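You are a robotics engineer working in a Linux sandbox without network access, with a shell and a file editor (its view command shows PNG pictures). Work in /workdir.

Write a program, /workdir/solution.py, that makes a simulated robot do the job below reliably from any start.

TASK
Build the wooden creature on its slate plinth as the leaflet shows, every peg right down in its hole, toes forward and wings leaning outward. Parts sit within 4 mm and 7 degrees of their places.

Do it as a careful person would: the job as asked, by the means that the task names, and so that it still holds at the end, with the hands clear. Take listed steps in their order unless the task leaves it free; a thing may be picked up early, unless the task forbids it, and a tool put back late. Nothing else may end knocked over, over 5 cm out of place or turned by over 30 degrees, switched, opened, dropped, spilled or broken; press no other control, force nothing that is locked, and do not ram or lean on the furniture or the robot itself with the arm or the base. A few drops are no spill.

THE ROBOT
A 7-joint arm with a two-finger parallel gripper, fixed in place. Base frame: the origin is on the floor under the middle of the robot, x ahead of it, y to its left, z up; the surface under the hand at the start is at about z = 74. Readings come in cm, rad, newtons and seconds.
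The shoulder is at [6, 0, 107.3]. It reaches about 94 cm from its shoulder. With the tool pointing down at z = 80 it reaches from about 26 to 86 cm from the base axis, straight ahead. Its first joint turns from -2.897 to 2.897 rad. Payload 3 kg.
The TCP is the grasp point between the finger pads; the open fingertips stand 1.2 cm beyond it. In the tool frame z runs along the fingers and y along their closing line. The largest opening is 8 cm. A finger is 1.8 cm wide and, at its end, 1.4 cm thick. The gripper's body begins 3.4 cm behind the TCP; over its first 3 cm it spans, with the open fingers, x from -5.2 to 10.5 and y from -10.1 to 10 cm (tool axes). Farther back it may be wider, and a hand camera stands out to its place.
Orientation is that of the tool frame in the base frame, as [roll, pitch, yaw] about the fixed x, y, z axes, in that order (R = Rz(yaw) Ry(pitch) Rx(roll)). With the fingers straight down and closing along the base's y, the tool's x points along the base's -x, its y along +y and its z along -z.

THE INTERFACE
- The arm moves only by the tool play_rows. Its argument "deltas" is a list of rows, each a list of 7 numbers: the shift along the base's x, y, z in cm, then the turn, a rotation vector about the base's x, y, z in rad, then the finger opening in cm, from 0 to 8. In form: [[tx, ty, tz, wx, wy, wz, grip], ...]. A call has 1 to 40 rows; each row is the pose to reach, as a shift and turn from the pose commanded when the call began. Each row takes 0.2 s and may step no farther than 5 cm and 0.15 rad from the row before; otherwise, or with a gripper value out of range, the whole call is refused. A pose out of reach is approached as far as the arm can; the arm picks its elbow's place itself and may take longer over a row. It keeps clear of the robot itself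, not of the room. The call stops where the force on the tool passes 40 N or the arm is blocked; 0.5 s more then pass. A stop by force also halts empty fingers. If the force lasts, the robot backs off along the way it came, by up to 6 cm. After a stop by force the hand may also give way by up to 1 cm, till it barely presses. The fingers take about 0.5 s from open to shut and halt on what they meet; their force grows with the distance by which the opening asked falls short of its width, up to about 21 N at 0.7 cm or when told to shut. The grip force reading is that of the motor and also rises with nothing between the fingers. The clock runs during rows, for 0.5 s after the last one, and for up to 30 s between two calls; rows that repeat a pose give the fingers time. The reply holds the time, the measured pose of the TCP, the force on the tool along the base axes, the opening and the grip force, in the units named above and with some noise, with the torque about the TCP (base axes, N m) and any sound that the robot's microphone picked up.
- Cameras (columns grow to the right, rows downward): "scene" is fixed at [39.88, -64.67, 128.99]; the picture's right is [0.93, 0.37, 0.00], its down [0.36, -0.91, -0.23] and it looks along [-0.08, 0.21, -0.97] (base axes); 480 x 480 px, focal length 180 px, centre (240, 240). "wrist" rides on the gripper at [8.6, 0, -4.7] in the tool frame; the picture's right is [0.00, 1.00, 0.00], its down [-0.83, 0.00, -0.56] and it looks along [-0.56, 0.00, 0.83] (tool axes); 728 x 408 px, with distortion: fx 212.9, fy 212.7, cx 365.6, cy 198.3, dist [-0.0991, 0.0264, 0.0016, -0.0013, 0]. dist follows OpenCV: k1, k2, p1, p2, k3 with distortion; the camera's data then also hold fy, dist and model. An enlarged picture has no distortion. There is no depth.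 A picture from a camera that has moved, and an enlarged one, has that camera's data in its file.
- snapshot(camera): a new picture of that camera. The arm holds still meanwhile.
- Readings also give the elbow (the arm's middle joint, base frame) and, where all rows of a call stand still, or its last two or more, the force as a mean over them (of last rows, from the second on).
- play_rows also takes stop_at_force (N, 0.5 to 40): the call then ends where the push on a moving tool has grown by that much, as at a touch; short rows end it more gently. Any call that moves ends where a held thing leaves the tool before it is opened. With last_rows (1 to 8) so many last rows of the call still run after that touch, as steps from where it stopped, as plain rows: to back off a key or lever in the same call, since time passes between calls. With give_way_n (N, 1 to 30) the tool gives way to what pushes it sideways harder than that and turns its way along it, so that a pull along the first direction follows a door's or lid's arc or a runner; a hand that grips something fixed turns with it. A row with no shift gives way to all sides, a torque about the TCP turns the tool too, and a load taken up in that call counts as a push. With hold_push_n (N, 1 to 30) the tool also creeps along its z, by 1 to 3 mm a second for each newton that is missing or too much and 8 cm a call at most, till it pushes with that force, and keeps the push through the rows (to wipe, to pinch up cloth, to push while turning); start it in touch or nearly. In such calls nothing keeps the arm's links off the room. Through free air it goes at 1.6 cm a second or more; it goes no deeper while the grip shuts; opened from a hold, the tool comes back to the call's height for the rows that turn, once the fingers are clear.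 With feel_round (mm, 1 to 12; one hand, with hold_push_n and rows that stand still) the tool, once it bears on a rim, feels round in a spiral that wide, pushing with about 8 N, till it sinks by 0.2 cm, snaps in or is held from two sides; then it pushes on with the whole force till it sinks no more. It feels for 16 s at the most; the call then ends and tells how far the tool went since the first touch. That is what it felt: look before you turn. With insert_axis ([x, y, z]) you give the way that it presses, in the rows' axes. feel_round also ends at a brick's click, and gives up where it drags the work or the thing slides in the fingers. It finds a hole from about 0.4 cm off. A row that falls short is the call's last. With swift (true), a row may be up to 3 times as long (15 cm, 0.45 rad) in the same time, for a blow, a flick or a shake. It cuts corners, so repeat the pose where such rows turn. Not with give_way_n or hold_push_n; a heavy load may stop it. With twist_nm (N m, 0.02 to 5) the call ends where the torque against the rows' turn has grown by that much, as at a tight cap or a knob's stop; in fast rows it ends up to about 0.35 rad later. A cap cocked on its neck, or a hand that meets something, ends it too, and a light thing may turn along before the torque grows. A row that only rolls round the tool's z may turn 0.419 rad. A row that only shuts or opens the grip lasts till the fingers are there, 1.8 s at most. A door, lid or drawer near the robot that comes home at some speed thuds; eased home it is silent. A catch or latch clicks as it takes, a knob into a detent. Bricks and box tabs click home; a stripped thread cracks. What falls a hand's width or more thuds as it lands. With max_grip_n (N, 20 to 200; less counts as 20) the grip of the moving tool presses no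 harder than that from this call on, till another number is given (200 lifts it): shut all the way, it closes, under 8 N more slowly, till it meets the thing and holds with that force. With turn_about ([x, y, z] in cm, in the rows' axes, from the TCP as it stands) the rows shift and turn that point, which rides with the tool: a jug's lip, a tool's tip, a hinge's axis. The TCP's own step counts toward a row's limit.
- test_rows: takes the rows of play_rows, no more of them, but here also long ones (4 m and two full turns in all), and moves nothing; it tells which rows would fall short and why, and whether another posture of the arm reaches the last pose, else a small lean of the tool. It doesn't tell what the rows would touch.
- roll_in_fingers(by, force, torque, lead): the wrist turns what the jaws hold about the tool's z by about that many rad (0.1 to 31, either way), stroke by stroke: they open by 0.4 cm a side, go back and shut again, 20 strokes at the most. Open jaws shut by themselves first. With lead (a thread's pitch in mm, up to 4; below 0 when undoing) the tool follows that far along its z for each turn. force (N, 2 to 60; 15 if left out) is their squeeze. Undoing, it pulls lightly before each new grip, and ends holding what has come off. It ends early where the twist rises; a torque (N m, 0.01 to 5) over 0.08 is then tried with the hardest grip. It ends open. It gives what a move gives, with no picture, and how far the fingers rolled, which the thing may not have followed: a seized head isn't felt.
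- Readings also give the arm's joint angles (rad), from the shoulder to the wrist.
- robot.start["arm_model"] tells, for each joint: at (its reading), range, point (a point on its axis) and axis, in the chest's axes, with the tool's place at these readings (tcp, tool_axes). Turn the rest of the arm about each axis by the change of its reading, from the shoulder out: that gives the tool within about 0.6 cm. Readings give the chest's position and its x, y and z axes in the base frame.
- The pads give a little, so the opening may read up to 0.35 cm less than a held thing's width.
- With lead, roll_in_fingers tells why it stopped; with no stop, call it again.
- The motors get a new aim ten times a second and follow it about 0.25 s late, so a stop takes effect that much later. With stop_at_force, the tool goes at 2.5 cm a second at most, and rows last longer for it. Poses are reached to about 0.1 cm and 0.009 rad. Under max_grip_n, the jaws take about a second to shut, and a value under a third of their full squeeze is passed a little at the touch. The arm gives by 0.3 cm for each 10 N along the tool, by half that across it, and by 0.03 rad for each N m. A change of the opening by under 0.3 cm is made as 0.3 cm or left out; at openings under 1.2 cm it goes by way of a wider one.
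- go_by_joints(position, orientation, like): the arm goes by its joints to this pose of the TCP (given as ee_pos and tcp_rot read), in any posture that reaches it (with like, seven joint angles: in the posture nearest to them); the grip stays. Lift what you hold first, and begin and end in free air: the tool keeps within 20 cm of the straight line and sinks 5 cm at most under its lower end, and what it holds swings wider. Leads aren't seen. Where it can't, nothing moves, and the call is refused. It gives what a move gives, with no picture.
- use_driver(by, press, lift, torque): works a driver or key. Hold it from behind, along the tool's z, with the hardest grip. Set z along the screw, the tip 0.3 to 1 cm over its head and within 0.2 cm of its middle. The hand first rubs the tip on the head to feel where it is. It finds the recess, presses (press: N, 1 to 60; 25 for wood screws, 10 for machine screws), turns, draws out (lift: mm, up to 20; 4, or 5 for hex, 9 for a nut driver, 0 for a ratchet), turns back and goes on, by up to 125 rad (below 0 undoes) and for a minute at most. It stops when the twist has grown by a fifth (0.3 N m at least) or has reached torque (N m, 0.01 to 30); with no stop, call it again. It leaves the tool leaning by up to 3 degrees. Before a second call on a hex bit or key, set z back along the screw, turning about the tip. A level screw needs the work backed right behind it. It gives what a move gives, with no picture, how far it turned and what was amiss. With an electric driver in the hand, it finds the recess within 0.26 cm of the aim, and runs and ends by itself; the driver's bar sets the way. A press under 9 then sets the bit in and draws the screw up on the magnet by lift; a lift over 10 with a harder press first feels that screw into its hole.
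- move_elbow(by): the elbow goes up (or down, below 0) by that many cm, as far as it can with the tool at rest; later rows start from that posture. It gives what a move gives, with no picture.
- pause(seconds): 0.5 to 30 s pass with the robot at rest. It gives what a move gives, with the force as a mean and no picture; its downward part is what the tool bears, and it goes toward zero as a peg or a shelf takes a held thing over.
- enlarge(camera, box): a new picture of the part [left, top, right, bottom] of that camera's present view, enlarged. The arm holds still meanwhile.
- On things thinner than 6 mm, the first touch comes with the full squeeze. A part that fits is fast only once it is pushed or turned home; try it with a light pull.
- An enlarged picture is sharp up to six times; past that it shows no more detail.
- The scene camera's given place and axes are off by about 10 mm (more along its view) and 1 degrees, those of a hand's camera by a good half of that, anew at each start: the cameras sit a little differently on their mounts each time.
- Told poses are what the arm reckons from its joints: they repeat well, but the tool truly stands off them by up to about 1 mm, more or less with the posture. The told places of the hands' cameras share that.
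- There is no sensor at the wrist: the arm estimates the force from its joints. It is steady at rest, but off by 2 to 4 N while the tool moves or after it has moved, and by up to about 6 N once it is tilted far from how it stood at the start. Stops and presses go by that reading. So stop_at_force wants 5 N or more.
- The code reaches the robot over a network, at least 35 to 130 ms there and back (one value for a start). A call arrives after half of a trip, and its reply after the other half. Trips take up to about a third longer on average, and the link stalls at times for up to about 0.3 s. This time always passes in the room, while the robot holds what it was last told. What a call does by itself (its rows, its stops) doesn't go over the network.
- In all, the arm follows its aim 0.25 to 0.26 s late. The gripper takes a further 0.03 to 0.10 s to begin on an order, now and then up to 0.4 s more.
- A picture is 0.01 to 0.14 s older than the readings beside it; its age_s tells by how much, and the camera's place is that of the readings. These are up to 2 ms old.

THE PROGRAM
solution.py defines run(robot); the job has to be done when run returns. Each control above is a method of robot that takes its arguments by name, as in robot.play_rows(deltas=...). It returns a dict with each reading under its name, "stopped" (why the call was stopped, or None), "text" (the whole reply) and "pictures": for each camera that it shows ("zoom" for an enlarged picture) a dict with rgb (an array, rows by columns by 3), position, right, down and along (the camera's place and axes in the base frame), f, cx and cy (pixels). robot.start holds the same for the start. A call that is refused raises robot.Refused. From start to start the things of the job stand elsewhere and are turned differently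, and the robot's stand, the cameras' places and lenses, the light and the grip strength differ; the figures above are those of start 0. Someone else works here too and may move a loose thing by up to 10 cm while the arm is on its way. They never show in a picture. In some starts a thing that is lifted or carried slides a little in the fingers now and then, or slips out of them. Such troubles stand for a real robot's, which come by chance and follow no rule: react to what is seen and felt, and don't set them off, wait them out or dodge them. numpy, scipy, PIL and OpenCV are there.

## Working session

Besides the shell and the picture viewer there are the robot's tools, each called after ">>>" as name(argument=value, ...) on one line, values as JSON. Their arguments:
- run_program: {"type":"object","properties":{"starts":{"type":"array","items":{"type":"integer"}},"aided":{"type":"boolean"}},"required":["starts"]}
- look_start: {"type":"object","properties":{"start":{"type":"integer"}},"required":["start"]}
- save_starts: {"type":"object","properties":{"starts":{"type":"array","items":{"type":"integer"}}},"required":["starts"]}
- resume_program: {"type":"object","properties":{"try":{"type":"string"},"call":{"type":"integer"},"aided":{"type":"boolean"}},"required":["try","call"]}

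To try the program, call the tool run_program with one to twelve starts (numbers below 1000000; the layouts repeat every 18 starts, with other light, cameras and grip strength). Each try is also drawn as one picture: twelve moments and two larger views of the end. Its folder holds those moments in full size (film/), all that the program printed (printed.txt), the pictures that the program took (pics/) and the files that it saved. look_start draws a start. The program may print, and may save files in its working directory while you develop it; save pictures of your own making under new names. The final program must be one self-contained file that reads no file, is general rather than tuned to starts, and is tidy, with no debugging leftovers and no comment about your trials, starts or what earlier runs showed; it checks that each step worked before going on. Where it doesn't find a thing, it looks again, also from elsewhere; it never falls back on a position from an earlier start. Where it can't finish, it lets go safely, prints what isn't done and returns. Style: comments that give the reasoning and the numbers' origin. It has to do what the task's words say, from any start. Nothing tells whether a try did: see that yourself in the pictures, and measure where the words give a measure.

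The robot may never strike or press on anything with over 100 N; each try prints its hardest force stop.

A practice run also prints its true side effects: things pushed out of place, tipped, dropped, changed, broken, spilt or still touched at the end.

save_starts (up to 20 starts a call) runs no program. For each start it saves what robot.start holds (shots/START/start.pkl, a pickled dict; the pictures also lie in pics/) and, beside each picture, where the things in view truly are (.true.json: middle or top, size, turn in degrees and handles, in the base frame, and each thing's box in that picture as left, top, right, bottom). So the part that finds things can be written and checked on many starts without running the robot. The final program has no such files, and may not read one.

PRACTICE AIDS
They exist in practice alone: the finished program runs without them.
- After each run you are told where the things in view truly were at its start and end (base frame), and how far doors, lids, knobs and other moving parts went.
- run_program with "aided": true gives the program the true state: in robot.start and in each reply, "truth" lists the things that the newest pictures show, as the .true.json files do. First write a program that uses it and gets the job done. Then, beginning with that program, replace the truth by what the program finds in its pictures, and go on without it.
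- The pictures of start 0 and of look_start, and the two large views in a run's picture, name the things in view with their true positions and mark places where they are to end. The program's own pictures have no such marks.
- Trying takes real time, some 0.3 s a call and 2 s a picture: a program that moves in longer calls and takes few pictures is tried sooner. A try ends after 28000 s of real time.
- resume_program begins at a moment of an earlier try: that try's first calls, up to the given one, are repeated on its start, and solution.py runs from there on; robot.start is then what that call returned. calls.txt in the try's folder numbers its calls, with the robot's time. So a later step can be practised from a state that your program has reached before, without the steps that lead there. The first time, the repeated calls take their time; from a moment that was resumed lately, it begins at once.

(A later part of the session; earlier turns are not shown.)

```bash
cd /workdir; cat dev/src/40_planning.py
```

```text
# ---------------------------------------------------------------------------- room to move

class Heights:
    """How high things stand on and around the board, widened by several margins.

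    The hand always comes from above, so all that is under a thing's top counts as taken.
    """
    CELL, LOW, SIZE = 0.125, np.array([-70.0, -55.0]), np.array([1120, 880])
    MARGINS = np.array([0.1, 0.25, 0.5, 0.9, 1.5, 2.2])
    ARM_MARGINS = np.array([0.5, 1.5, 3.0])
    RISES = np.array([0.05, 0.07, 0.35, 0.63, 1.05, 1.54])      # heights are better known than places

    def __init__(self, board, things, under=None):
        self.board, self.into = board, inverse(board)
        if under is None:
            self.layers = np.zeros((len(self.MARGINS), *self.SIZE), np.float32)
            self.layers += (TABLE - MAT + self.RISES)[:, None, None]
        else:
            self.layers = under.layers.copy()
        for thing in things:
            for (corners, _), planes in zip(thing.shape.pieces, thing.shape.planes):
                T = self.into @ thing.T
                self._add(carry(T, corners), planes @ inverse(T))

    def plus(self, things):
        return Heights(self.board, things, self)

    def _add(self, corners, planes):
        low, high = (np.clip((v - self.LOW) / self.CELL, 0, self.SIZE).astype(int)
                     for v in (corners.min(0)[:2] - 2.5, corners.max(0)[:2] + 2.5))
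        if np.any(high <= low):
            return
        x, y = (self.LOW[i] + (np.arange(low[i], high[i]) + 0.5) * self.CELL for i in (0, 1))
        top, bottom = np.full((len(x), len(y)), corners[:, 2].max()), -np.inf
        for a, b, c, d in planes:
            z = -(a * x[:, None] + b * y + d - 0.01) / (c if abs(c) > 1e-4 else 1e-4)
            top, bottom = (np.minimum(top, z), bottom) if c > -1e-4 else (top, np.maximum(bottom, z))
        top = np.where((top > bottom) & (top > corners[:, 2].min()), top, -99).astype(np.float32)
        for layer, margin, rise in zip(self.layers, self.MARGINS, self.RISES):
            disc = cv2.getStructuringElement(cv2.MORPH_ELLIPSE, (2 * round(margin / self.CELL) + 1,) * 2)
            patch = layer[low[0]:high[0], low[1]:high[1]]
            np.maximum(patch, cv2.dilate(top, disc) + rise, out=patch)

    def _cells(self, local):
        i, j = (np.clip((local[..., k] - float(self.LOW[k])) / self.CELL, 0, int(self.SIZE[k]) - 1).astype(np.int32) for k in (0, 1))
        return i * int(self.SIZE[1]) + j

    def top(self, points, layer=0):
        """The height of what stands at these places, or within that layer's margin of them."""
        cells = self._cells(carry(self.into, points))
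        return self.layers[layer].ravel()[cells] - self.RISES[layer] + self.board[2, 3]

    def room(self, poses, points):
        """For each pose, the widest margin that all the points keep; 0 if they keep none."""
        if len(poses) > 1000:       # a few at a time, to spare memory
            return np.concatenate([self.room(poses[k:k + 1000], points) for k in range(0, len(poses), 1000)])
        poses, points = np.float32(self.into @ np.asarray(poses)), np.float32(points)
        kept = np.full(len(poses), len(self.MARGINS))
        for some in (points[::12], points):     # a few points rule out most poses, and fast
            free = np.flatnonzero(kept)
            local = poses[free, :3, :3] @ some.T + poses[free, :3, 3:]
            cells, z = self._cells(np.moveaxis(local, 1, -1)), local[:, 2]
            for k, layer in enumerate(self.layers):
                clear = (z > layer.ravel()[cells]).all(1) & (kept[free] > k)
                kept[free[~clear]] = k
                free, cells, z = free[clear], cells[clear], z[clear]
        return np.r_[0, self.MARGINS][kept]

    def balls(self):
        """On a 1 cm grid, how low the middle of one of the arm's balls may come, for each of ARM_MARGINS."""
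        tops = self.layers[0].reshape(self.SIZE[0] // 8, 8, -1, 8).max((1, 3))
        lows = []
        for radius in Kinematics.BALL + self.ARM_MARGINS:
            x, y = np.mgrid[-int(radius):int(radius) + 1, -int(radius):int(radius) + 1]
            squared = radius ** 2 - x ** 2 - y ** 2
            lows.append(grey_dilation(tops, footprint=squared > 0, structure=np.sqrt(np.abs(squared))))
        return np.array(lows)

    def arm_room(self, centres):
        """For each posture, how many of the margins all of its balls keep."""
        local = carry(self.into, centres)
        i, j = np.moveaxis(np.clip((local[..., :2] - self.LOW).astype(int), 0, self.SIZE // 8 - 1), -1, 0)
        return (local[..., 2] > self.balls[:, i, j]).all(-1).sum(0)

    def finger_room(self, poses, opening):
        room = np.full(len(poses), np.inf)
        for side in finger_poses(0):
            fingers, free = poses @ side, room > 0
            fingers[:, :3, 3] += fingers[:, :3, 1] * np.reshape(opening, (-1, 1)) / 2
            room[free] = np.minimum(room[free], self.room(fingers[free], FINGER.skin(0.4)))
        return room

    def gripper_room(self, poses, opening):
        """The hand's body is sampled coarsely, so 0.4 cm of its margin do not count."""
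        poses = np.asarray(poses)
        room = self.finger_room(poses, opening)
        room[room > 0] = np.clip(self.room(poses[room > 0], HAND.skin(1.2)) - 0.4, 0, room[room > 0])
        return room


class Kinematics:
    """The arm's model, to tell beforehand how well it reaches a pose."""
    SHOULDER = np.array([6.0, 0.0, 107.3])
    BALL = 5.3                  # the links are covered with balls of this radius
    # The forearm's balls, back from the wrist and to the left: it bends round the wrist on that side.
    FOREARM = np.array([(38, 0), (32, 0), (26, 0), (21, 0.5), (16, 1.5), (16, 4.5), (11, 3), (11, 6), (5.5, 4.5),
                        (5.5, 7.5), (0, -1), (0, 4.5), (0, 8.5)])

    def __init__(self, start):
        model, axes, chest = start["arm_model"], np.array(start["chest axes"]).T, np.array(start["chest position"])
        self.at, (self.low, self.high) = np.array(model["at"]), np.array(model["range"]).T.copy()
        self.low[3] = 0.45      # here the elbow is stretched; beyond, it would bend the other way
        self.points, self.axes = np.array(model["point"]) @ axes.T + chest, unit(np.array(model["axis"]) @ axes.T)
        self.tool = pose(axes @ model["tcp"] + chest, Rotation.from_matrix(axes @ np.array(model["tool_axes"]).T).as_matrix())
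        self.cross = np.array([np.cross(np.eye(3), axis) for axis in self.axes])
        _, _, (points,), (axes,) = self.forward(np.array([(0, 0.5, 0, 1.7, 0, 0.9, 0)]))
        self.back, self.left = np.sign(axes[4] @ (points[3] - points[4])), np.sign(axes[5] @ EY)

    def forward(self, q):
        """For many postures: the tool's place and axes, and the joints' points and axes."""
        R, t, points, axes = np.tile(np.eye(3), (len(q), 1, 1)), np.zeros((len(q), 3)), [], []
        for point, axis, K, angle in zip(self.points, self.axes, self.cross, (q - self.at).T[..., None, None]):
            points.append(R @ point + t)
            axes.append(R @ axis)
            R = R @ (np.eye(3) + np.sin(angle) * K + (1 - np.cos(angle)) * (K @ K))
            t = points[-1] - R @ point
        return R @ self.tool[:3, 3] + t, R @ self.tool[:3, :3], np.stack(points, 1), np.stack(axes, 1)

    def solve(self, poses, q, steps, elbow_up=False):
        """Goes from the postures q by the least joint motion, as the robot does; also tells which got there."""
        for step in range(steps + 1):
            p, R, points, axes = self.forward(q)
            turns = turn_vector(poses[:, :3, :3] @ R.transpose(0, 2, 1))
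            error = np.c_[(poses[:, :3, 3] - p) / 30, turns][..., None]     # 30 cm count as much as a radian
            if step == steps or not elbow_up and np.abs(error).max() < 1e-3:
                break
            J = np.concatenate([np.cross(axes, p[:, None] - points) / 30, axes], 2).transpose(0, 2, 1)
            ease = np.zeros((len(q), 7, 1))
            if elbow_up and step < steps - 3:
                ease[:, :3, 0] = 0.1 * np.cross(axes[:, :3], points[:, 3:4] - points[:, :3])[..., 2]
            JT = J.transpose(0, 2, 1)
            inverted = JT @ np.linalg.inv(J @ JT + 1e-4 * np.eye(6))
            move = (inverted @ error + np.clip(ease - inverted @ (J @ ease), -0.2, 0.2))[..., 0]
            move *= 0.5 / np.maximum(np.abs(move).max(1), 0.5)[:, None]
            q = np.clip(q + move, self.low + 0.08, self.high - 0.08)
        return q, np.linalg.norm(error[..., 0], axis=1) < 0.005

    def strain(self, q, heights):
        """How near postures come to the joints' limits and the links to things; infinite where they would touch."""
        p, R, points, axes = self.forward(q)
        forearm = points[:, None, 4] + (self.FOREARM * (self.back, self.left)) @ axes[:, 4:6]
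        wrist = p[:, None] - np.array([[17], [21], [25]]) * R[:, None, :, 2]
        near = np.array([np.inf, 1.5, 0.4, 0])[heights.arm_room(np.concatenate([forearm, wrist], 1))]
        tight = np.maximum(0, 0.5 - np.minimum(q - self.low, self.high - q))
        stretched = np.maximum(0, 1.15 - q[:, 3])           # from here on, less than 4 cm of reach are left
        return near + 6 * (tight ** 2).sum(1) + 3 * stretched ** 2 + 0.12 * q[:, 4] ** 2

    def reach(self, poses, heights):
        """The easiest posture with the elbow up for each pose, out of three ways to set the wrist, and its strain."""
        poses, wrists = np.asarray(poses), np.array([(0, 0.9), (1.5, 0.9), (-1.5, 0.9)])
        many, (twist, bend) = np.repeat(poses, len(wrists), 0), np.tile(wrists, (len(poses), 1)).T
        azimuth = np.arctan2(many[:, 1, 3], many[:, 0, 3] - self.SHOULDER[0])
        q = np.tile([0, 0.5, 0, 1.7, 0, 0, (self.low[6] + self.high[6]) / 2], (len(many), 1))
        q[:, 0], q[:, 4], q[:, 5] = azimuth, twist, bend
        _, R, _, axes = self.forward(q)
        q[:, 6] += (turn_vector(many[:, :3, :3] @ R.transpose(0, 2, 1)) * axes[:, 6]).sum(1).clip(-2.6, 2.6)
        q, there = self.solve(many, q, 20, elbow_up=True)
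        strain = np.where(there, self.strain(q, heights), np.inf).reshape(len(poses), -1)
        return q.reshape(len(poses), -1, 7)[np.arange(len(poses)), strain.argmin(1)], strain.min(1)


# ---------------------------------------------------------------------------- grasps

GAP = 0.3                       # each finger passes a part by at least this much


def spare(shape, into):
    """How far above its place a part in a rough grasp may have to be let go. A crest drops the rest of the way into a hole."""
    return 0.2 if not into else 1.2 if shape in (RED_CREST, ORANGE_CREST) else 0.0


class Grasps:
    """Ways to hold a part: the tool's poses in the part's frame, with widths and costs.

    Firm grasps square the part up between the pads; the others will do to shift it, but not to build it in.
    Grasps of the same way differ by a small shift only.
    """

    def __init__(self, found, firm):
        self.poses, self.widths, self.costs, ways = map(np.array, zip(*found))
        self.ways, self.firm = np.unique(ways, axis=0, return_inverse=True)[1].ravel(), firm
        self.dev_pinches = ways[:, 0]  # DEV


def pad_places(skin, width):
    """Places of the pads about a pinch, with how poor their hold is there. The skin is in the tool's frame."""
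    x, y, z = skin.T
    out = np.abs(y) - width / 2
    faces = [skin[(out > -0.09) & (side * y > 0)] for side in (1, -1)]
    proud, wide, high = skin[out > 0.07], skin[out > GAP - 0.1], skin[z < -2.9 + 0.3]
    for dx, dz in itertools.product((0, 0.25, -0.25, 0.5, -0.5, 0.75, -0.75), (0, -0.35, -0.6, -0.75, -0.9, -1.05)):
        def under_pad(points, margin, back=PAD_Z[0]):
            return ((np.abs(points[:, 0] - dx) < PAD_X + margin) & (points[:, 2] - dz < PAD_Z[1] + margin)
                    & (points[:, 2] - dz > back - margin))
        rise, aside = dz - high[:, 2], high[:, 0] - dx
        # The part keeps 0.5 cm from the palm, the box on one side of it, and the camera and its bracket on the other.
        headroom = np.array([np.inf, 3.8, 2.9, 5.5, 4.3])[np.digitize(aside, (-5.7, -2.5, 2.5, 6.6))]
        if under_pad(proud, 0.08).any() or under_pad(wide, 0.08, -9).any() or np.any(rise > headroom):
            continue
        # The pads' corners count less: there the hold depends on how well the part was located.
        area = min(under_pad(f, 0).sum() + under_pad(f, -0.2).sum() for f in faces) * 0.12 ** 2 / 2
        if area > 0.15:
            yield (dx, 0, dz), 0.55 / (area + 0.1) + 0.3 * np.hypot(dx, dz + 0.35)


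@functools.lru_cache(maxsize=None)
def firm_grasps(shape):
    """The pads on each of the part's pinches, coming from all round."""
    skin, found = shape.skin(0.12), []
    for pinch, (centre, line, cost) in enumerate(shape.pinches):
        across = (skin - centre) @ line
        near = np.linalg.norm(np.cross(skin - centre, line), axis=1) < 0.35
        low, high = across[near].min(), across[near].max()
        centre, width = centre + line * (low + high) / 2, high - low
        first = unit(np.cross(line, np.cross(line, EZ if abs(line[2]) < 0.9 else EY)))
        # A push on the peg tries to turn the part about the closing line, which only friction resists.
        cost += 0.3 * abs(np.cross(centre, EZ) @ line)
        for step, side in itertools.product(range(48), (1, -1)):
            approach = turn(line * step * np.pi / 24) @ first
            T = pose(centre, np.c_[np.cross(side * line, approach), side * line, approach])
            # A wing that the camera sees edge-on, or a leg end-on, can't be measured in the fingers.
            sight = unit(carry(T, EYE) - centre)
            blind = ((shape in WINGS) * ramp(-abs(sight @ shape.pinches[0][1]), -0.45, -0.2)
                     + (shape in (FRONT_LEG, HIND_LEG)) * ramp(sight[2], 0.965, 0.995))
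            found += [(T @ pose(shift), width, cost + poor + blind, (pinch, step, side))
                      for shift, poor in pad_places(carry(inverse(T), skin), width)]
    return Grasps(found, True)


def holding_places(skin, cell=0.1):
    """Tries the pads all over a part, whose skin is given in the tool's axes; gives places, widths and costs.

    They hold where the two spots that they touch lie opposite, the part does not taper much there,
    and it lies well within the pads: with less than 0.35 cm of overlap, they ride up over its edge.
    """
    low = skin[:, ::2].min(0) - 1.3
    cells = np.round((skin[:, ::2] - low) / cell).astype(int)
    size, pad = cells.max(0) + 14, np.ones((19, 18))        # rows run along the tool's x, columns along its z
    flat, touches, spots, taper, bulge, shallow = np.ravel_multi_index(cells.T, size), [], [], 0, 0, False
    for y in (skin[:, 1], -skin[:, 1]):
        relief = np.full(size.prod(), y.min() - 1)
        np.maximum.at(relief, flat, y)
        relief = np.float32(relief.reshape(size))
        touch = cv2.dilate(relief, pad, anchor=(5, 9))
        weight = np.exp((y - y.max()) / 0.05)
        total, x, z = (cv2.sepFilter2D(np.bincount(flat, weight * v, size.prod()).reshape(size), -1, pad[0], pad[:, 0],
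                                       anchor=(5, 9), borderType=cv2.BORDER_CONSTANT) for v in (1, skin[:, 0], skin[:, 2]))
        touches.append(touch)
        spots.append(np.stack([x, z]) / (total + 1e-300))
        # How the touch changes if the pad is 0.3 cm off, and what the pad has to pass on its way in.
        taper = np.maximum(taper, cv2.morphologyEx(touch, cv2.MORPH_GRADIENT, np.ones((7, 5))))
        bulge = np.maximum(bulge, np.maximum.accumulate(touch, 1) - touch)
        shallow = shallow | np.array([touch - cv2.dilate(relief, pad[2:-2, :-short], anchor=(5, 7)) > 0.2 for short in (4, 5, 7)])
    width = sum(touches)
    skew = np.linalg.norm(spots[0] - spots[1], axis=0) / np.maximum(width, 0.1)
    good = (width > 0.5) & (width < 8 - 2 * GAP) & (taper < 0.35) & (skew < 0.35) & (bulge < 0.1) & ~shallow[0]
    i, j = np.nonzero(good[:, :round((1.3 + 2.9) / cell)])  # any deeper, and the part would meet the palm
    places = np.c_[low[0] + i * cell, (touches[0] - touches[1])[i, j] / 2, low[1] + j * cell]
    flaws = 4 * taper[i, j] + 3 * skew[i, j] + 0.4 * shallow[1:, i, j].sum(0)
    return places, width[i, j], 0.8 + flaws + 2 * np.maximum(flaws - 1, 0)      # friction makes up for small flaws


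@functools.lru_cache(maxsize=6)
def rough_holds(shape, down):
    """For each attitude of the hand, its holding places on a part that lies with this way down; all in the part's frame."""
    skin, holds = shape.skin(0.1) - shape.centre_of_mass, []
    for yaw, roll, pitch in itertools.product(np.arange(24) * np.pi / 24, np.arange(-3, 4) * 0.17, np.arange(-4, 5) * 0.2):
        R = turn_onto(-EZ, down) @ turn(yaw * EZ) @ turn(roll * EX) @ turn(pitch * EY + np.pi * EY)
        places, widths, costs = holding_places(skin @ R)
        some = np.round(places[:, 0] / 0.1) % 2 == 0        # across the fingers, every other one will do
        holds.append((R, places[some], widths[some], costs[some] + 0.1 * np.abs(places[some, 0])))
    return holds


def rough_grasps(thing, heights):
    """Ways to lift a part out of a tight place: for each attitude of the hand, the best few that the fingers fit."""
    shape, found = thing.shape, []
    for way, (R, places, widths, costs) in enumerate(rough_holds(shape, tuple(-thing.T[2, :3].round(2)))):
        tools = np.tile(pose(R=R), (len(places), 1, 1))
        tools[:, :3, 3] = shape.centre_of_mass + places @ R.T
        room = heights.finger_room(thing.T @ tools, widths + 2 * GAP)
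        order = np.argsort(costs + 0.1 / np.maximum(room, 0.01))
        order = order[room[order] > 0]
        cells = np.floor(places[:, ::2] / shape.radius * (4, 9))        # one for each of these is enough
        for k in order[np.unique(cells[order], axis=0, return_index=True)[1]]:
            found += [(tools[k] @ flip, widths[k], costs[k], (-1, way, side, int(places[k, 0] // 2)))
                      for side, flip in enumerate(finger_poses(0))]
    return Grasps(found, False) if found else None


def settled(shape, T, heights):
    """The pose of a part once it has dropped flat, if nothing props it up."""
    under = heights.top(carry(T, shape.skin(0.4)))
    if np.mean(under > under.min() + 0.1) > 0.02:
        return T
    down = T[:3, :3] @ min(shape.rests, key=lambda down: T[2, :3] @ down)
    T = turned_about(T, turn_onto(down, -EZ), carry(T, shape.centre_of_mass))
    return shifted(T, (under.min() - carry(T, shape.corners)[:, 2].min()) * EZ)


def pushed(thing, point, way, tip, heights):
    """A finger that does not slip pushes a part at this point; gives the way gone and the pose, every 0.5 cm for up to 5 cm.

    By the usual model of slow pushing, it turns the more, the farther the push passes its centre.
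    The push ends where the part is held back, or drops off an edge to below the height of the finger's tip.
    """
    shape, T, skin = thing.shape, thing.T, thing.shape.skin(0.4)
    spread = np.mean(np.sum(((skin - shape.centre_of_mass) @ T[:2, :3].T) ** 2, 1))

    def sunk(T):
        points = carry(T, skin)
        return np.sum(heights.top(points) > points[:, 2] + 0.3)

    for gone in np.arange(1, 11) / 2:
        lever = (point - carry(T, shape.centre_of_mass)) * (1, 1, 0)
        spin = 0.5 * np.cross(lever, way) / (spread + lever @ lever)
        steps = (shifted(turned_about(T, turn(share * spin), point), 0.5 * way) for share in (1, 0.5, 0))
        T, point = next((step for step in steps if sunk(step) <= sunk(thing.T)), None), point + 0.5 * way   # held back, it turns less
        if T is None:
            return
        dropped = settled(shape, T, heights)
        yield gone, dropped
        points = carry(dropped, skin)
        if not np.any((np.linalg.norm((points - point)[:, :2], axis=1) < 1) & (points[:, 2] > tip + 0.4)):
            return


class Station:
    """A pose of a part, where it is or is to be, with the cost of each grasp there."""

    def __init__(self, shape, T, heights, kinematics, into=None, grasps=None, before=0.0, most=None):
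        """into is the thing that takes the part's peg here.

        Given what the grasps have cost before, only so many of the most promising are worked out.
        """
        grasps = grasps or firm_grasps(shape)
        self.T, self.into, self.grasps = T, into, grasps
        # A horn is round, so it can be taken, and set in, turned any way about its axis.
        spins = [pose(R=turn(EZ * a)) for a in np.arange(24 if shape is HORN and grasps.firm else 1) * np.pi / 12]
        tools = np.stack([T @ spin @ grasps.poses for spin in spins])
        tilt = np.arccos(np.clip(-tools[..., 2, 2], -1, 1))
        roll = np.abs(tools[..., 2, 1])
        costs = np.where((tilt < 1.6) & (roll < 0.55) & np.isfinite(before), 0.6 * tilt ** 2 + 2 * roll ** 2, np.inf)
        costs[costs + before > np.sort(costs + before, None)[:most][-1]] = np.inf
        spin, grasp = np.nonzero(np.isfinite(costs))
        room = np.full(len(grasp), np.inf)
        for back in (0, 1.5, 4):
            free = room > 0
            backed = tools[spin[free], grasp[free]] @ pose((0, 0, -back))
            room[free] = np.minimum(room[free], heights.gripper_room(backed, grasps.widths[grasp[free]] + 2 * GAP))
        costs[spin, grasp] += np.where(room > 0, 0.1 / np.maximum(room, 0.01), np.inf)
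        spin, grasp = np.nonzero(np.isfinite(costs))
        if len(grasp):
            # Grasps of one way are reached alike, but for the arm's last centimetres. The farthest stands for them all.
            far = np.linalg.norm(tools[spin, grasp, :3, 3] - Kinematics.SHOULDER, axis=1)
            spin, grasp, band = (values[np.argsort(-far)] for values in (spin, grasp, np.maximum(far, 80) // 0.4))
            _, first, same = np.unique(np.c_[spin, grasps.ways[grasp], band], axis=0, return_index=True, return_inverse=True)
            lowest = tools[spin[first], grasp[first]].copy()
            lowest[:, 2, 3] -= 0.3
            q, strain = kinematics.reach(lowest, heights)
            # The hand has to get there and away again, with the part and without it.
            away = lowest @ pose((0, 0, -4))
            away[:, 2, 3] += 2
            q, there = kinematics.solve(away, q, 6)
            costs[spin, grasp] += ((strain + np.where(there, kinematics.strain(q, heights), np.inf)) / 2)[same.ravel()]
        self.tools, self.costs = tools[costs.argmin(0), np.arange(costs.shape[1])], costs.min(0)


class Move:
    """The cheapest grasp that suits two stations. The cost takes in the move itself, and what is to follow."""

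    def __init__(self, here, there, onward=0.0):
        grasps = here.grasps
        costs = 2.5 + grasps.costs + here.costs + there.costs + onward
        k = costs.argmin()
        self.cost, self.width, self.firm, self.into = costs[k], grasps.widths[k], grasps.firm, there.into
        self.risk = grasps.costs[k] + here.costs[k] if np.isfinite(self.cost) else np.inf       # that of the taking alone
        self.on_part = inverse(here.T) @ here.tools[k]
        self.goal = there.tools[k] @ inverse(self.on_part)
        self.dev = f"{self.cost:.1f} p{grasps.dev_pinches[k]} w{self.width:.1f} g{grasps.costs[k]:.1f} t{np.degrees(np.arccos(-here.tools[k][2, 2].clip(-1, 1))):.0f}/{np.degrees(np.arccos(-there.tools[k][2, 2].clip(-1, 1))):.0f} c{here.costs[k]:.1f}/{there.costs[k]:.1f} {there.into.shape.name if there.into else 'table'}"  # DEV


def cheapest(moves):
    return min(moves, key=lambda move: move.cost)


def costs_onward(stops, goal):
    """For each stop, the cost of the way from it to the goal, by up to two other stops."""
    rest = {stop: Move(stop, goal).cost for stop in stops}
    for _ in range(2):
        rest = {stop: min([rest[stop]] + [Move(stop, on, rest[on]).cost for on in stops if rest[on] < rest[stop]])
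                for stop in stops}
    return rest
```

```bash
cd /workdir; cat dev/ed.py; for s in 75 83 79; do echo == $s; grep -n -i "ruff" runs/039_start$s/log.txt; done; grep -h "slid?" runs/03[6-9]*/log.txt | head -70
```

```text
def sub(f,a,b,n=1):
    import glob
    f=glob.glob(f'/workdir/dev/src/{f}*')[0]
    s=open(f).read(); assert s.count(a)>=1,(f,a); assert n!=1 or s.count(a)==1,('many',f,a); open(f,'w').write(s.replace(a,b))
def cut(f,a,b,new):
    """replaces from the start of a up to the start of b"""
    import glob
    f=glob.glob(f'/workdir/dev/src/{f}*')[0]
    s=open(f).read(); assert s.count(a)==1,(f,a,s.count(a)); i=s.index(a); j=s.index(b,i+1) if b else len(s); open(f,'w').write(s[:i]+new+s[j:])
== 75
386:[947] inspect [56.  32.5 76. ] 3 [('ruff', 0.99)]
388:[947] MOVE ruff 3.3 p0 w5.2 g0.6 t8/7 c0.1/0.1 neck
400:[977] SEAT ruff 3 0.98 ([-0.02, 0.01, -0.02], [-0.009, 0.004, -0.002])
== 83
315:[796] inspect [56.  22.4 75.8] 3 [('ruff', 0.98)]
317:[796] MOVE ruff 3.3 p0 w5.2 g0.5 t0/0 c0.2/0.1 neck
330:[830] SEAT ruff 3 0.95 ([0.0, 0.02, 0.04], [-0.001, -0.0, -0.001])
== 79
309:[747] inspect [56.1 17.5 75.9] 3 [('ruff', 0.99)]
311:[747] MOVE ruff 3.3 p0 w5.2 g0.5 t0/0 c0.2/0.1 neck
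323:[777] SEAT ruff 3 0.99 ([0.03, 0.05, 0.0], [0.004, -0.004, 0.005])
[105]   slid? 0.96 ([-0.19, 0.01, 0.17], [0.042, -0.005, -0.241]) TAKEN
[270]   slid? 0.83 ([0.11, -0.02, 0.04], [0.002, 0.006, 0.017]) 
[465]   slid? 0.95 ([0.04, 0.02, -0.04], [-0.003, -0.03, 0.001]) 
[551]   slid? 0.83 ([-0.05, -0.01, -0.2], [-0.003, -0.012, -0.009]) 
[557]   slid? 0.86 ([-0.03, 0.0, -0.19], [-0.0, -0.014, -0.001]) 
[564]   slid? 0.84 ([0.01, 0.01, 0.02], [0.004, 0.003, 0.007]) 
[628]   slid? 0.75 ([-0.0, 0.01, 0.01], [0.003, 0.002, 0.01]) 
[635]   slid? 0.94 ([-0.21, -0.0, 0.04], [0.004, 0.07, -0.001]) 
[677]   slid? 0.85 ([0.01, -0.05, -0.03], [-0.003, 0.01, -0.001]) 
[764]   slid? 0.83 ([-0.01, -0.06, 0.03], [-0.013, 0.029, -0.007]) 
[807]   slid? 0.9 ([0.01, 0.02, 0.01], [-0.001, -0.002, 0.001]) 
[884]   slid? 0.81 ([-0.03, 0.01, 0.06], [-0.001, -0.011, -0.001]) 
[890]   slid? 0.85 ([0.02, 0.01, -0.01], [-0.001, -0.007, 0.002]) 
[935]   slid? 0.89 ([-0.05, -0.02, 0.05], [-0.02, -0.01, -0.012]) 
[1012]   slid? 0.69 ([0.03, -0.01, 0.08], [0.002, -0.015, 0.008]) 
[1018]   slid? 0.88 ([-0.03, 0.03, 0.03], [0.001, -0.011, -0.005]) 
[1023]   slid? 0.91 ([0.05, -0.01, 0.08], [-0.003, -0.04, 0.001]) TAKEN
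[117]   slid? 0.88 ([0.01, -0.01, 0.0], [0.001, -0.018, -0.004]) 
[184]   slid? 0.96 ([-0.14, 0.04, -0.02], [0.008, 0.019, 0.207]) TAKEN
[187]   slid? 0.89 ([-0.01, 0.04, -0.02], [-0.016, -0.004, -0.003]) 
[214]   slid? 0.9 ([-0.06, -0.05, -0.04], [0.009, -0.002, -0.007]) 
[307]   slid? 0.85 ([-0.03, 0.02, -0.03], [-0.006, 0.0, -0.005]) 
[531]   slid? 0.89 ([0.04, -0.0, -0.0], [0.001, 0.004, -0.001]) 
[537]   slid? 0.83 ([-0.01, -0.01, 0.01], [0.002, -0.019, -0.001]) 
[579]   slid? 0.83 ([-0.01, -0.03, 0.09], [-0.004, 0.01, -0.002]) 
[585]   slid? 0.84 ([-0.01, -0.01, 0.02], [-0.006, 0.011, 0.001]) 
[592]   slid? 0.85 ([0.03, 0.0, -0.04], [0.001, -0.006, 0.002]) 
[625]   slid? 0.84 ([-0.07, -0.01, 0.01], [0.008, 0.019, -0.0]) 
[719]   slid? 0.78 ([0.06, -0.01, -0.08], [-0.005, -0.008, -0.006]) 
[723]   slid? 0.86 ([-0.02, -0.01, 0.09], [0.004, -0.002, -0.004]) 
[730]   slid? 0.69 ([0.02, -0.02, 0.13], [-0.001, 0.021, -0.001]) 
[812]   slid? 0.82 ([-0.03, 0.01, -0.02], [-0.01, 0.023, 0.019]) 
[941]   slid? 0.67 ([0.15, -0.01, -0.19], [0.004, 0.104, -0.002]) 
[78]   slid? 0.88 ([-0.02, -0.05, 0.02], [-0.001, -0.038, -0.003]) 
[258]   slid? 0.88 ([0.01, -0.0, -0.05], [0.001, 0.021, 0.019]) 
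[431]   slid? 0.89 ([-0.08, -0.04, 0.01], [0.002, 0.004, 0.0]) 
[440]   slid? 0.89 ([-0.01, -0.01, -0.03], [-0.0, 0.003, 0.001]) 
[523]   slid? 0.91 ([0.06, -0.03, 0.76], [0.0, 0.005, -0.001]) 
[650]   slid? 0.83 ([0.0, -0.02, 0.04], [0.003, 0.011, -0.004]) 
[695]   slid? 0.83 ([0.04, -0.09, -0.02], [0.001, 0.001, 0.005]) 
[705]   slid? 0.82 ([-0.01, -0.04, 0.06], [-0.006, 0.0, 0.005]) 
[789]   slid? 0.87 ([-0.01, 0.0, -0.04], [-0.001, 0.008, 0.002]) 
[198]   slid? 0.78 ([0.06, 0.01, 0.04], [-0.0, 0.002, 0.011]) 
[204]   slid? 0.84 ([0.03, -0.01, 0.12], [0.005, 0.092, 0.001]) 
[211]   slid? 0.84 ([0.06, -0.0, 0.09], [0.004, 0.091, 0.002]) 
[473]   slid? 0.91 ([0.04, 0.01, -0.05], [-0.003, 0.007, -0.0]) 
[576]   slid? 0.9 ([-0.2, -0.0, 0.04], [-0.0, 0.061, 0.01]) 
[769]   slid? 0.86 ([-0.01, 0.02, 0.36], [0.018, 0.034, -0.011]) TAKEN
[775]   slid? 0.74 ([-0.05, -0.01, -0.04], [0.013, 0.01, 0.005]) 
[800]   slid? 0.88 ([0.03, 0.01, -0.03], [-0.001, -0.007, 0.004]) 
[803]   slid? 0.84 ([0.0, 0.0, 0.14], [0.007, 0.013, 0.0]) 
[810]   slid? 0.87 ([-0.02, -0.02, -0.03], [-0.0, -0.008, -0.003]) 
[895]   slid? 0.85 ([0.03, -0.04, 0.01], [-0.004, 0.006, -0.017]) 
[1021]   slid? 0.83 ([-0.03, 0.01, -0.02], [0.002, 0.005, 0.002]) 
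[1058]   slid? 0.81 ([0.07, 0.03, -0.09], [-0.005, -0.006, 0.003]) 
[1071]   slid? 0.89 ([-0.04, -0.01, -0.05], [0.001, 0.009, -0.003]) 
[83]   slid? 0.85 ([0.03, 0.04, -0.01], [-0.005, 0.095, 0.002]) 
[89]   slid? 0.82 ([0.02, -0.02, 0.2], [-0.002, 0.096, -0.005]) 
[92]   slid? 0.78 ([-0.0, -0.01, -0.07], [-0.001, -0.003, 0.002]) 
[123]   slid? 0.98 ([-0.04, -0.01, 0.38], [0.003, 0.009, -0.0]) TAKEN
[165]   slid? 0.87 ([0.07, 0.0, 0.01], [0.001, 0.007, -0.008]) 
[209]   slid? 0.89 ([-0.0, -0.0, 0.02], [0.0, 0.012, -0.008]) 
[392]   slid? 0.88 ([-0.05, -0.03, -0.06], [-0.0, 0.005, -0.001]) 
[472]   slid? 0.96 ([0.02, -0.02, -0.1], [0.011, 0.001, -0.001]) TAKEN
[582]   slid? 0.86 ([-0.02, -0.01, 0.01], [-0.001, 0.005, -0.003]) 
[615]   slid? 0.88 ([0.02, -0.02, 0.01], [-0.003, 0.002, -0.006]) 
[622]   slid? 0.88 ([-0.01, 0.02, 0.01], [0.002, -0.0, -0.002]) 
[629]   slid? 0.87 ([0.0, -0.01, -0.01], [0.002, -0.005, -0.0]) 
[755]   slid? 0.99 ([0.04, 0.05, -0.12], [0.086, -0.063, -0.109]) TAKEN
[762]   slid? 1.0 ([-0.02, 0.01, -0.05], [0.073, 0.129, -0.033]) TAKEN
```

```bash
cd /workdir; grep -n -A16 "MOVE front leg" runs/039_start75/log.txt | head -90; cat dev/p1.py
```

```text
10:[67] MOVE front leg 12.2 p0 w2.4 g0.8 t7/7 c0.2/0.2 table
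11-[71]     elbow [-0.39 -0.28 -0.02] [0.03 0.  ] 
12-[73]   before grasp 0.9 ([-0.04, 0.0, 0.01], [0.003, -0.002, -0.003])
13-[79]   at grasp ([0.05, -0.0, 0.02], [-0.002, 0.001, -0.002]) [ 0.4 -0.4 -1.6]
14-[80]   shut 2.28 2.37 [ 0.2 -0.8 -1.5]
15-[82]   in hand 0.98 ([0.01, 0.01, -0.06], [0.002, -0.005, 0.008]) 2.28
16-[85]   in hand 0.91 ([0.02, 0.01, 0.0], [0.001, 0.001, 0.002]) 2.28
17-[86]   laid ([0.01, -0.13, -0.03], [-0.001, 0.001, 0.001]) [-2.   1.6 -1.2] 
18-[87]   opened 4.08 [-0.5 -0.1 -1. ]
19-[91]     elbow [0.21 0.21 0.01] [0.02 0.  ] 
20-[98]     elbow [0.27 0.27 0.01] [0.01 0.  ] 
21-[99] inspect [32.7 40.9 74.7] 3 [('front leg', 0.88)]
22-[99]   moved by ([0.01, -0.05, -0.0], [0.004, 0.008, -0.009]) [32.73 40.9  74.77]
23:[99] MOVE front leg 8.4 p0 w2.4 g1.9 t30/60 c0.4/0.8 holder
24-[104]     elbow [0.82 0.14 0.  ] [0.08 0.  ] 
25-[106]   before grasp 0.84 ([-0.04, 0.02, 0.03], [-0.004, 0.017, 0.004])
26-[112]   at grasp ([0.06, -0.05, -0.1], [-0.004, -0.005, 0.002]) [-1.  -0.8 -1.2]
27-[113]   shut 2.28 2.37 [-0.9 -1.1 -1.2]
28-[115]   in hand 0.67 ([0.05, -0.01, 0.03], [0.004, -0.001, -0.004]) 2.28
29-[115]   slid? 0.76 ([-0.04, -0.0, 0.07], [0.01, 0.072, -0.0]) 
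30-[118]     elbow [-0.61 -0.28 -0.04] [0.08 0.01] 
31-[121]   in hand 0.75 ([0.01, 0.02, 0.01], [0.0, 0.002, 0.0]) 2.28
32-[121]   slid? 0.9 ([0.04, 0.03, 0.09], [0.001, 0.066, -0.006]) TAKEN
33-[121]   bearer 0.64 ([0.03, -0.01, 0.0], [-0.0, -0.0, 0.001])
34-[126]   over hole ([-0.04, -0.0, 1.47], [-0.004, -0.001, -0.004]) [-1.5  0.1  3. ]
35-[127]   down ([-0.0, -0.06, 1.19], [0.0, -0.002, -0.005]) [-0.7 -0.1  2.9] stopped in row 10: the force o
36-[128]   felt ([-0.12, 0.18, 0.57], [0.007, 0.002, 0.022]) [-2.  -0.4  9.9] 
37-[129]   in hand 0.59 ([0.02, -0.02, -0.01], [-0.002, 0.004, -0.001]) 2.24
38-[129]   slid? 0.8 ([-0.01, 0.0, -0.61], [-0.0, 0.008, 0.004]) 
39-[129]   seen ([-0.14, 0.21, 0.6], [0.012, -0.0, 0.021])
--
58:[166] MOVE front leg 12.6 p-1 w2.5 g1.3 t15/2 c0.2/0.1 table
59-[170]   before grasp 0.92 ([-0.0, -0.03, -0.0], [0.0, 0.002, -0.001])
60-[176]   at grasp ([0.06, 0.06, 0.03], [-0.001, 0.006, 0.001]) [ 0.6  0.2 -1.5]
61-[177]   shut 2.36 2.48 [ 0.9  0.  -1.2]
62-[179]   in hand 0.93 ([0.03, 0.02, -0.03], [-0.0, -0.005, 0.023]) 2.36
63-[182]     elbow [0.45 0.45 0.23] [0.05 0.  ] 
64-[185]   in hand 0.96 ([0.02, -0.03, -0.0], [0.003, 0.001, 0.001]) 2.36
65-[186]   laid ([0.08, -0.08, -0.02], [0.001, 0.0, 0.004]) [ 1.3 -0.2  3.5] 
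66-[187]   opened 4.08 [ 0.2 -1.5  1. ]
67-[191]     elbow [0.35 0.35 0.03] [0.03 0.  ] 
68-[195]     elbow [0.36 0.36 0.07] [0.01 0.  ] 
69-[199]     elbow [0.2  0.2  0.01] [0.02 0.  ] 
70-[200] inspect [32.7 40.9 74.7] 3 [('front leg', 0.89)]
71-[200]   moved by ([0.02, -0.06, 0.02], [-0.0, -0.003, 0.023]) [32.73 40.93 74.75]
72:[200] MOVE front leg 9.4 p0 w2.4 g1.1 t53/38 c2.2/0.7 holder
73-[204]   before grasp 0.91 ([0.0, 0.01, 0.07], [-0.0, 0.001, -0.005])
74-[210]   at grasp ([0.06, 0.05, 0.0], [-0.004, 0.0, -0.005]) [-0.6  0.1  1.7]
75-[211]   shut 2.28 2.37 [-1.1  0.9  2. ]
76-[213]   in hand 0.83 ([0.03, 0.01, -0.11], [0.004, 0.01, -0.004]) 2.28
77-[213]   slid? 0.84 ([-0.08, 0.02, -0.11], [0.0, 0.01, -0.007]) 
78-[216]     elbow [-0.95 -0.8  -0.71] [0.03 0.  ] 
79-[219]   in hand 0.99 ([0.01, -0.02, 0.01], [0.007, -0.002, -0.001]) 2.28
80-[219]   bearer 1.0 ([-0.0, -0.07, 0.02], [0.001, 0.0, -0.0])
81-[221]   over hole ([-0.01, 0.0, 1.46], [-0.001, -0.005, -0.001]) [-1.6 -1.8 -1.2]
82-[222]   down ([0.01, -0.04, 0.03], [0.0, -0.004, -0.001]) [-1.2 -0.1  1.8] 
83-[223]   in hand 0.96 ([-0.02, 0.01, 0.02], [-0.002, -0.008, 0.002]) 2.28
84-[223]   seen ([-0.01, 0.02, 0.04], [0.009, -0.001, -0.002])
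85-[224]   opened 4.08 [-0.2  0.6 -0.4]
86-[234] inspect [65.  21.4 78.1] 3 [('front leg', 0.94)]
87-[234]   moved by ([-0.02, 0.01, -0.0], [-0.006, 0.004, -0.032]) [64.98 21.45 78.13]
88:[234] MOVE front leg 2.9 p1 w1.4 g0.3 t7/8 c0.1/0.1 plinth
89-[238]     elbow [ 0.34  0.1  -0.01] [0.06 0.  ] 
90-[241]   before grasp 1.0 ([0.03, 0.0, -0.01], [-0.003, 0.005, 0.005])
91-[247]   at grasp ([0.0, -0.05, 0.02], [0.001, -0.0, -0.001]) [-0.5 -0.7 -0.7]
92-[248]   shut 1.36 1.4 [-1.  -0.1 -0.3]
93-[250]   in hand 0.96 ([-0.01, -0.0, -0.0], [-0.002, -0.003, -0.001]) 1.36
94-[254]     elbow [-0.33 -0.33  0.  ] [0.01 0.  ] 
95-[257]   in hand 0.98 ([0.02, 0.01, -0.01], [0.0, 0.003, 0.001]) 1.36
96-[257]   bearer 1.0 ([-0.01, -0.01, 0.01], [-0.0, -0.002, -0.001])
97-[262]   over hole ([-0.04, 0.03, 1.41], [-0.006, 0.001, -0.002]) [ 0.8 -0.9 -1.5]
98-[263]   down ([-0.04, -0.0, 0.0], [-0.006, 0.001, -0.002]) [-0.2 -0.1  2.2] 
99-[264]   in hand 0.99 ([-0.01, 0.0, 0.01], [-0.0, -0.002, -0.001]) 1.36
100-[264]   seen ([-0.06, -0.01, -0.0], [-0.006, 0.002, -0.001])
101-[265]   opened 3.08 [-0.3 -0.4  1.5]
102-[267]     by way out
103-[268]     by joints
104-[269]     bend 0
--
113:[294] MOVE front leg 8.3 p0 w2.4 g1.9 t30/60 c2.0/1.9 plinth
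114-[298]     elbow [0.69 0.28 0.04] [0.05 0.  ] 
115-[300]   before grasp 0.79 ([-0.02, -0.0, 0.02], [0.0, 0.003, -0.005])
116-[306]   at grasp ([0.0, 0.03, 0.07], [-0.0, -0.004, -0.006]) [ 1.2 -2.1 -0.1]
117-[307]   shut 2.28 2.37 [ 1.4 -2.   0.1]
118-[309]   in hand 0.78 ([0.01, -0.02, 0.03], [0.004, 0.003, -0.0]) 2.28
119-[309]   slid? 0.83 ([-0.0, -0.02, 0.02], [-0.002, 0.054, 0.002]) 
120-[312]     elbow [-0.17 -0.17  0.01] [0.02 0.  ] 
121-[315]   in hand 0.86 ([-0.0, 0.03, -0.01], [-0.003, 0.003, 0.01]) 2.28
122-[315]   slid? 1.0 ([0.02, 0.03, 0.06], [0.01, 0.051, 0.006]) TAKEN
123-[315]   bearer 0.97 ([-0.01, -0.04, -0.03], [0.001, -0.0, 0.001])
# p1.py RUN:START:CALL:name ... : plan as at that call (snapshot state)
from top import *
import lib,time
lib.load_rec_full=lib.load_rec; lib.load_rec=lambda d,first=False: lib.load_rec_full(d,True) if first else []
ims=[]
for a in sys.argv[1:]:
    r,s,c,name=a.split(':'); b=at_call(G,f'{r}:{s}',int(c)); w=b.shop
    for t in [t for t in w.parts if t.shape.name==name and not t.seat]:
        seat=[s for s in b.open_seats()[0] if s[0] is t.shape][0]; _,goal,bearer=b.goal(seat); H=w.heights(without=t)
        t0=time.time(); m=b.router.plan(t,goal,bearer,H); print(a,m.dev,'risk',round(m.risk,1),'ease',round(b.router.ease(t,H),1),round(time.time()-t0))
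        im,px=plan_view(w,t.middle,10,14)
        for F in finger_poses(m.width): cv2.polylines(im,[cv2.convexHull(px(carry(t.T@m.on_part@F,FINGER.pieces[0][0])))],True,(0,0,255))
        ims.append(im)
sheet(ims,h=280)
```

```bash
cd /workdir; grep -H "MOVE \(front\|hind\) leg" runs/03[6-9]*/log.txt | grep holder | sed 's/log.txt//'
```

```text
runs/037_start37/:[130] MOVE front leg 8.3 p0 w2.4 g0.9 t30/60 c1.0/1.1 holder
runs/037_start52/:[65] MOVE front leg 7.4 p0 w2.4 g0.9 t30/60 c0.4/0.8 holder
runs/037_start52/:[244] MOVE front leg 8.5 p0 w2.4 g0.7 t45/45 c1.6/0.7 holder
runs/037_start53/:[74] MOVE front leg 8.4 p0 w2.4 g0.8 t23/68 c1.1/1.1 holder
runs/037_start53/:[188] MOVE front leg 7.6 p0 w2.4 g0.9 t30/60 c0.4/0.8 holder
runs/037_start60/:[66] MOVE front leg 7.8 p0 w2.4 g0.9 t23/68 c0.5/1.0 holder
runs/037_start60/:[200] MOVE front leg 8.4 p0 w2.4 g0.7 t45/45 c1.4/0.8 holder
runs/038_start70/:[71] MOVE front leg 7.6 p0 w2.4 g1.0 t30/60 c0.4/0.8 holder
runs/038_start70/:[193] MOVE front leg 7.6 p0 w2.4 g0.9 t30/60 c0.4/0.8 holder
runs/038_start77/:[189] MOVE front leg 7.7 p0 w2.4 g0.9 t30/60 c0.5/0.8 holder
runs/039_start75/:[99] MOVE front leg 8.4 p0 w2.4 g1.9 t30/60 c0.4/0.8 holder
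runs/039_start75/:[200] MOVE front leg 9.4 p0 w2.4 g1.1 t53/38 c2.2/0.7 holder
runs/039_start79/:[66] MOVE front leg 11.3 p-1 w2.6 g1.5 t23/69 c1.2/1.5 holder
runs/039_start79/:[146] MOVE front leg 9.7 p0 w2.4 g1.2 t15/75 c0.6/2.4 holder
runs/039_start83/:[177] MOVE front leg 8.5 p0 w2.4 g0.7 t45/45 c0.8/1.5 holder
```

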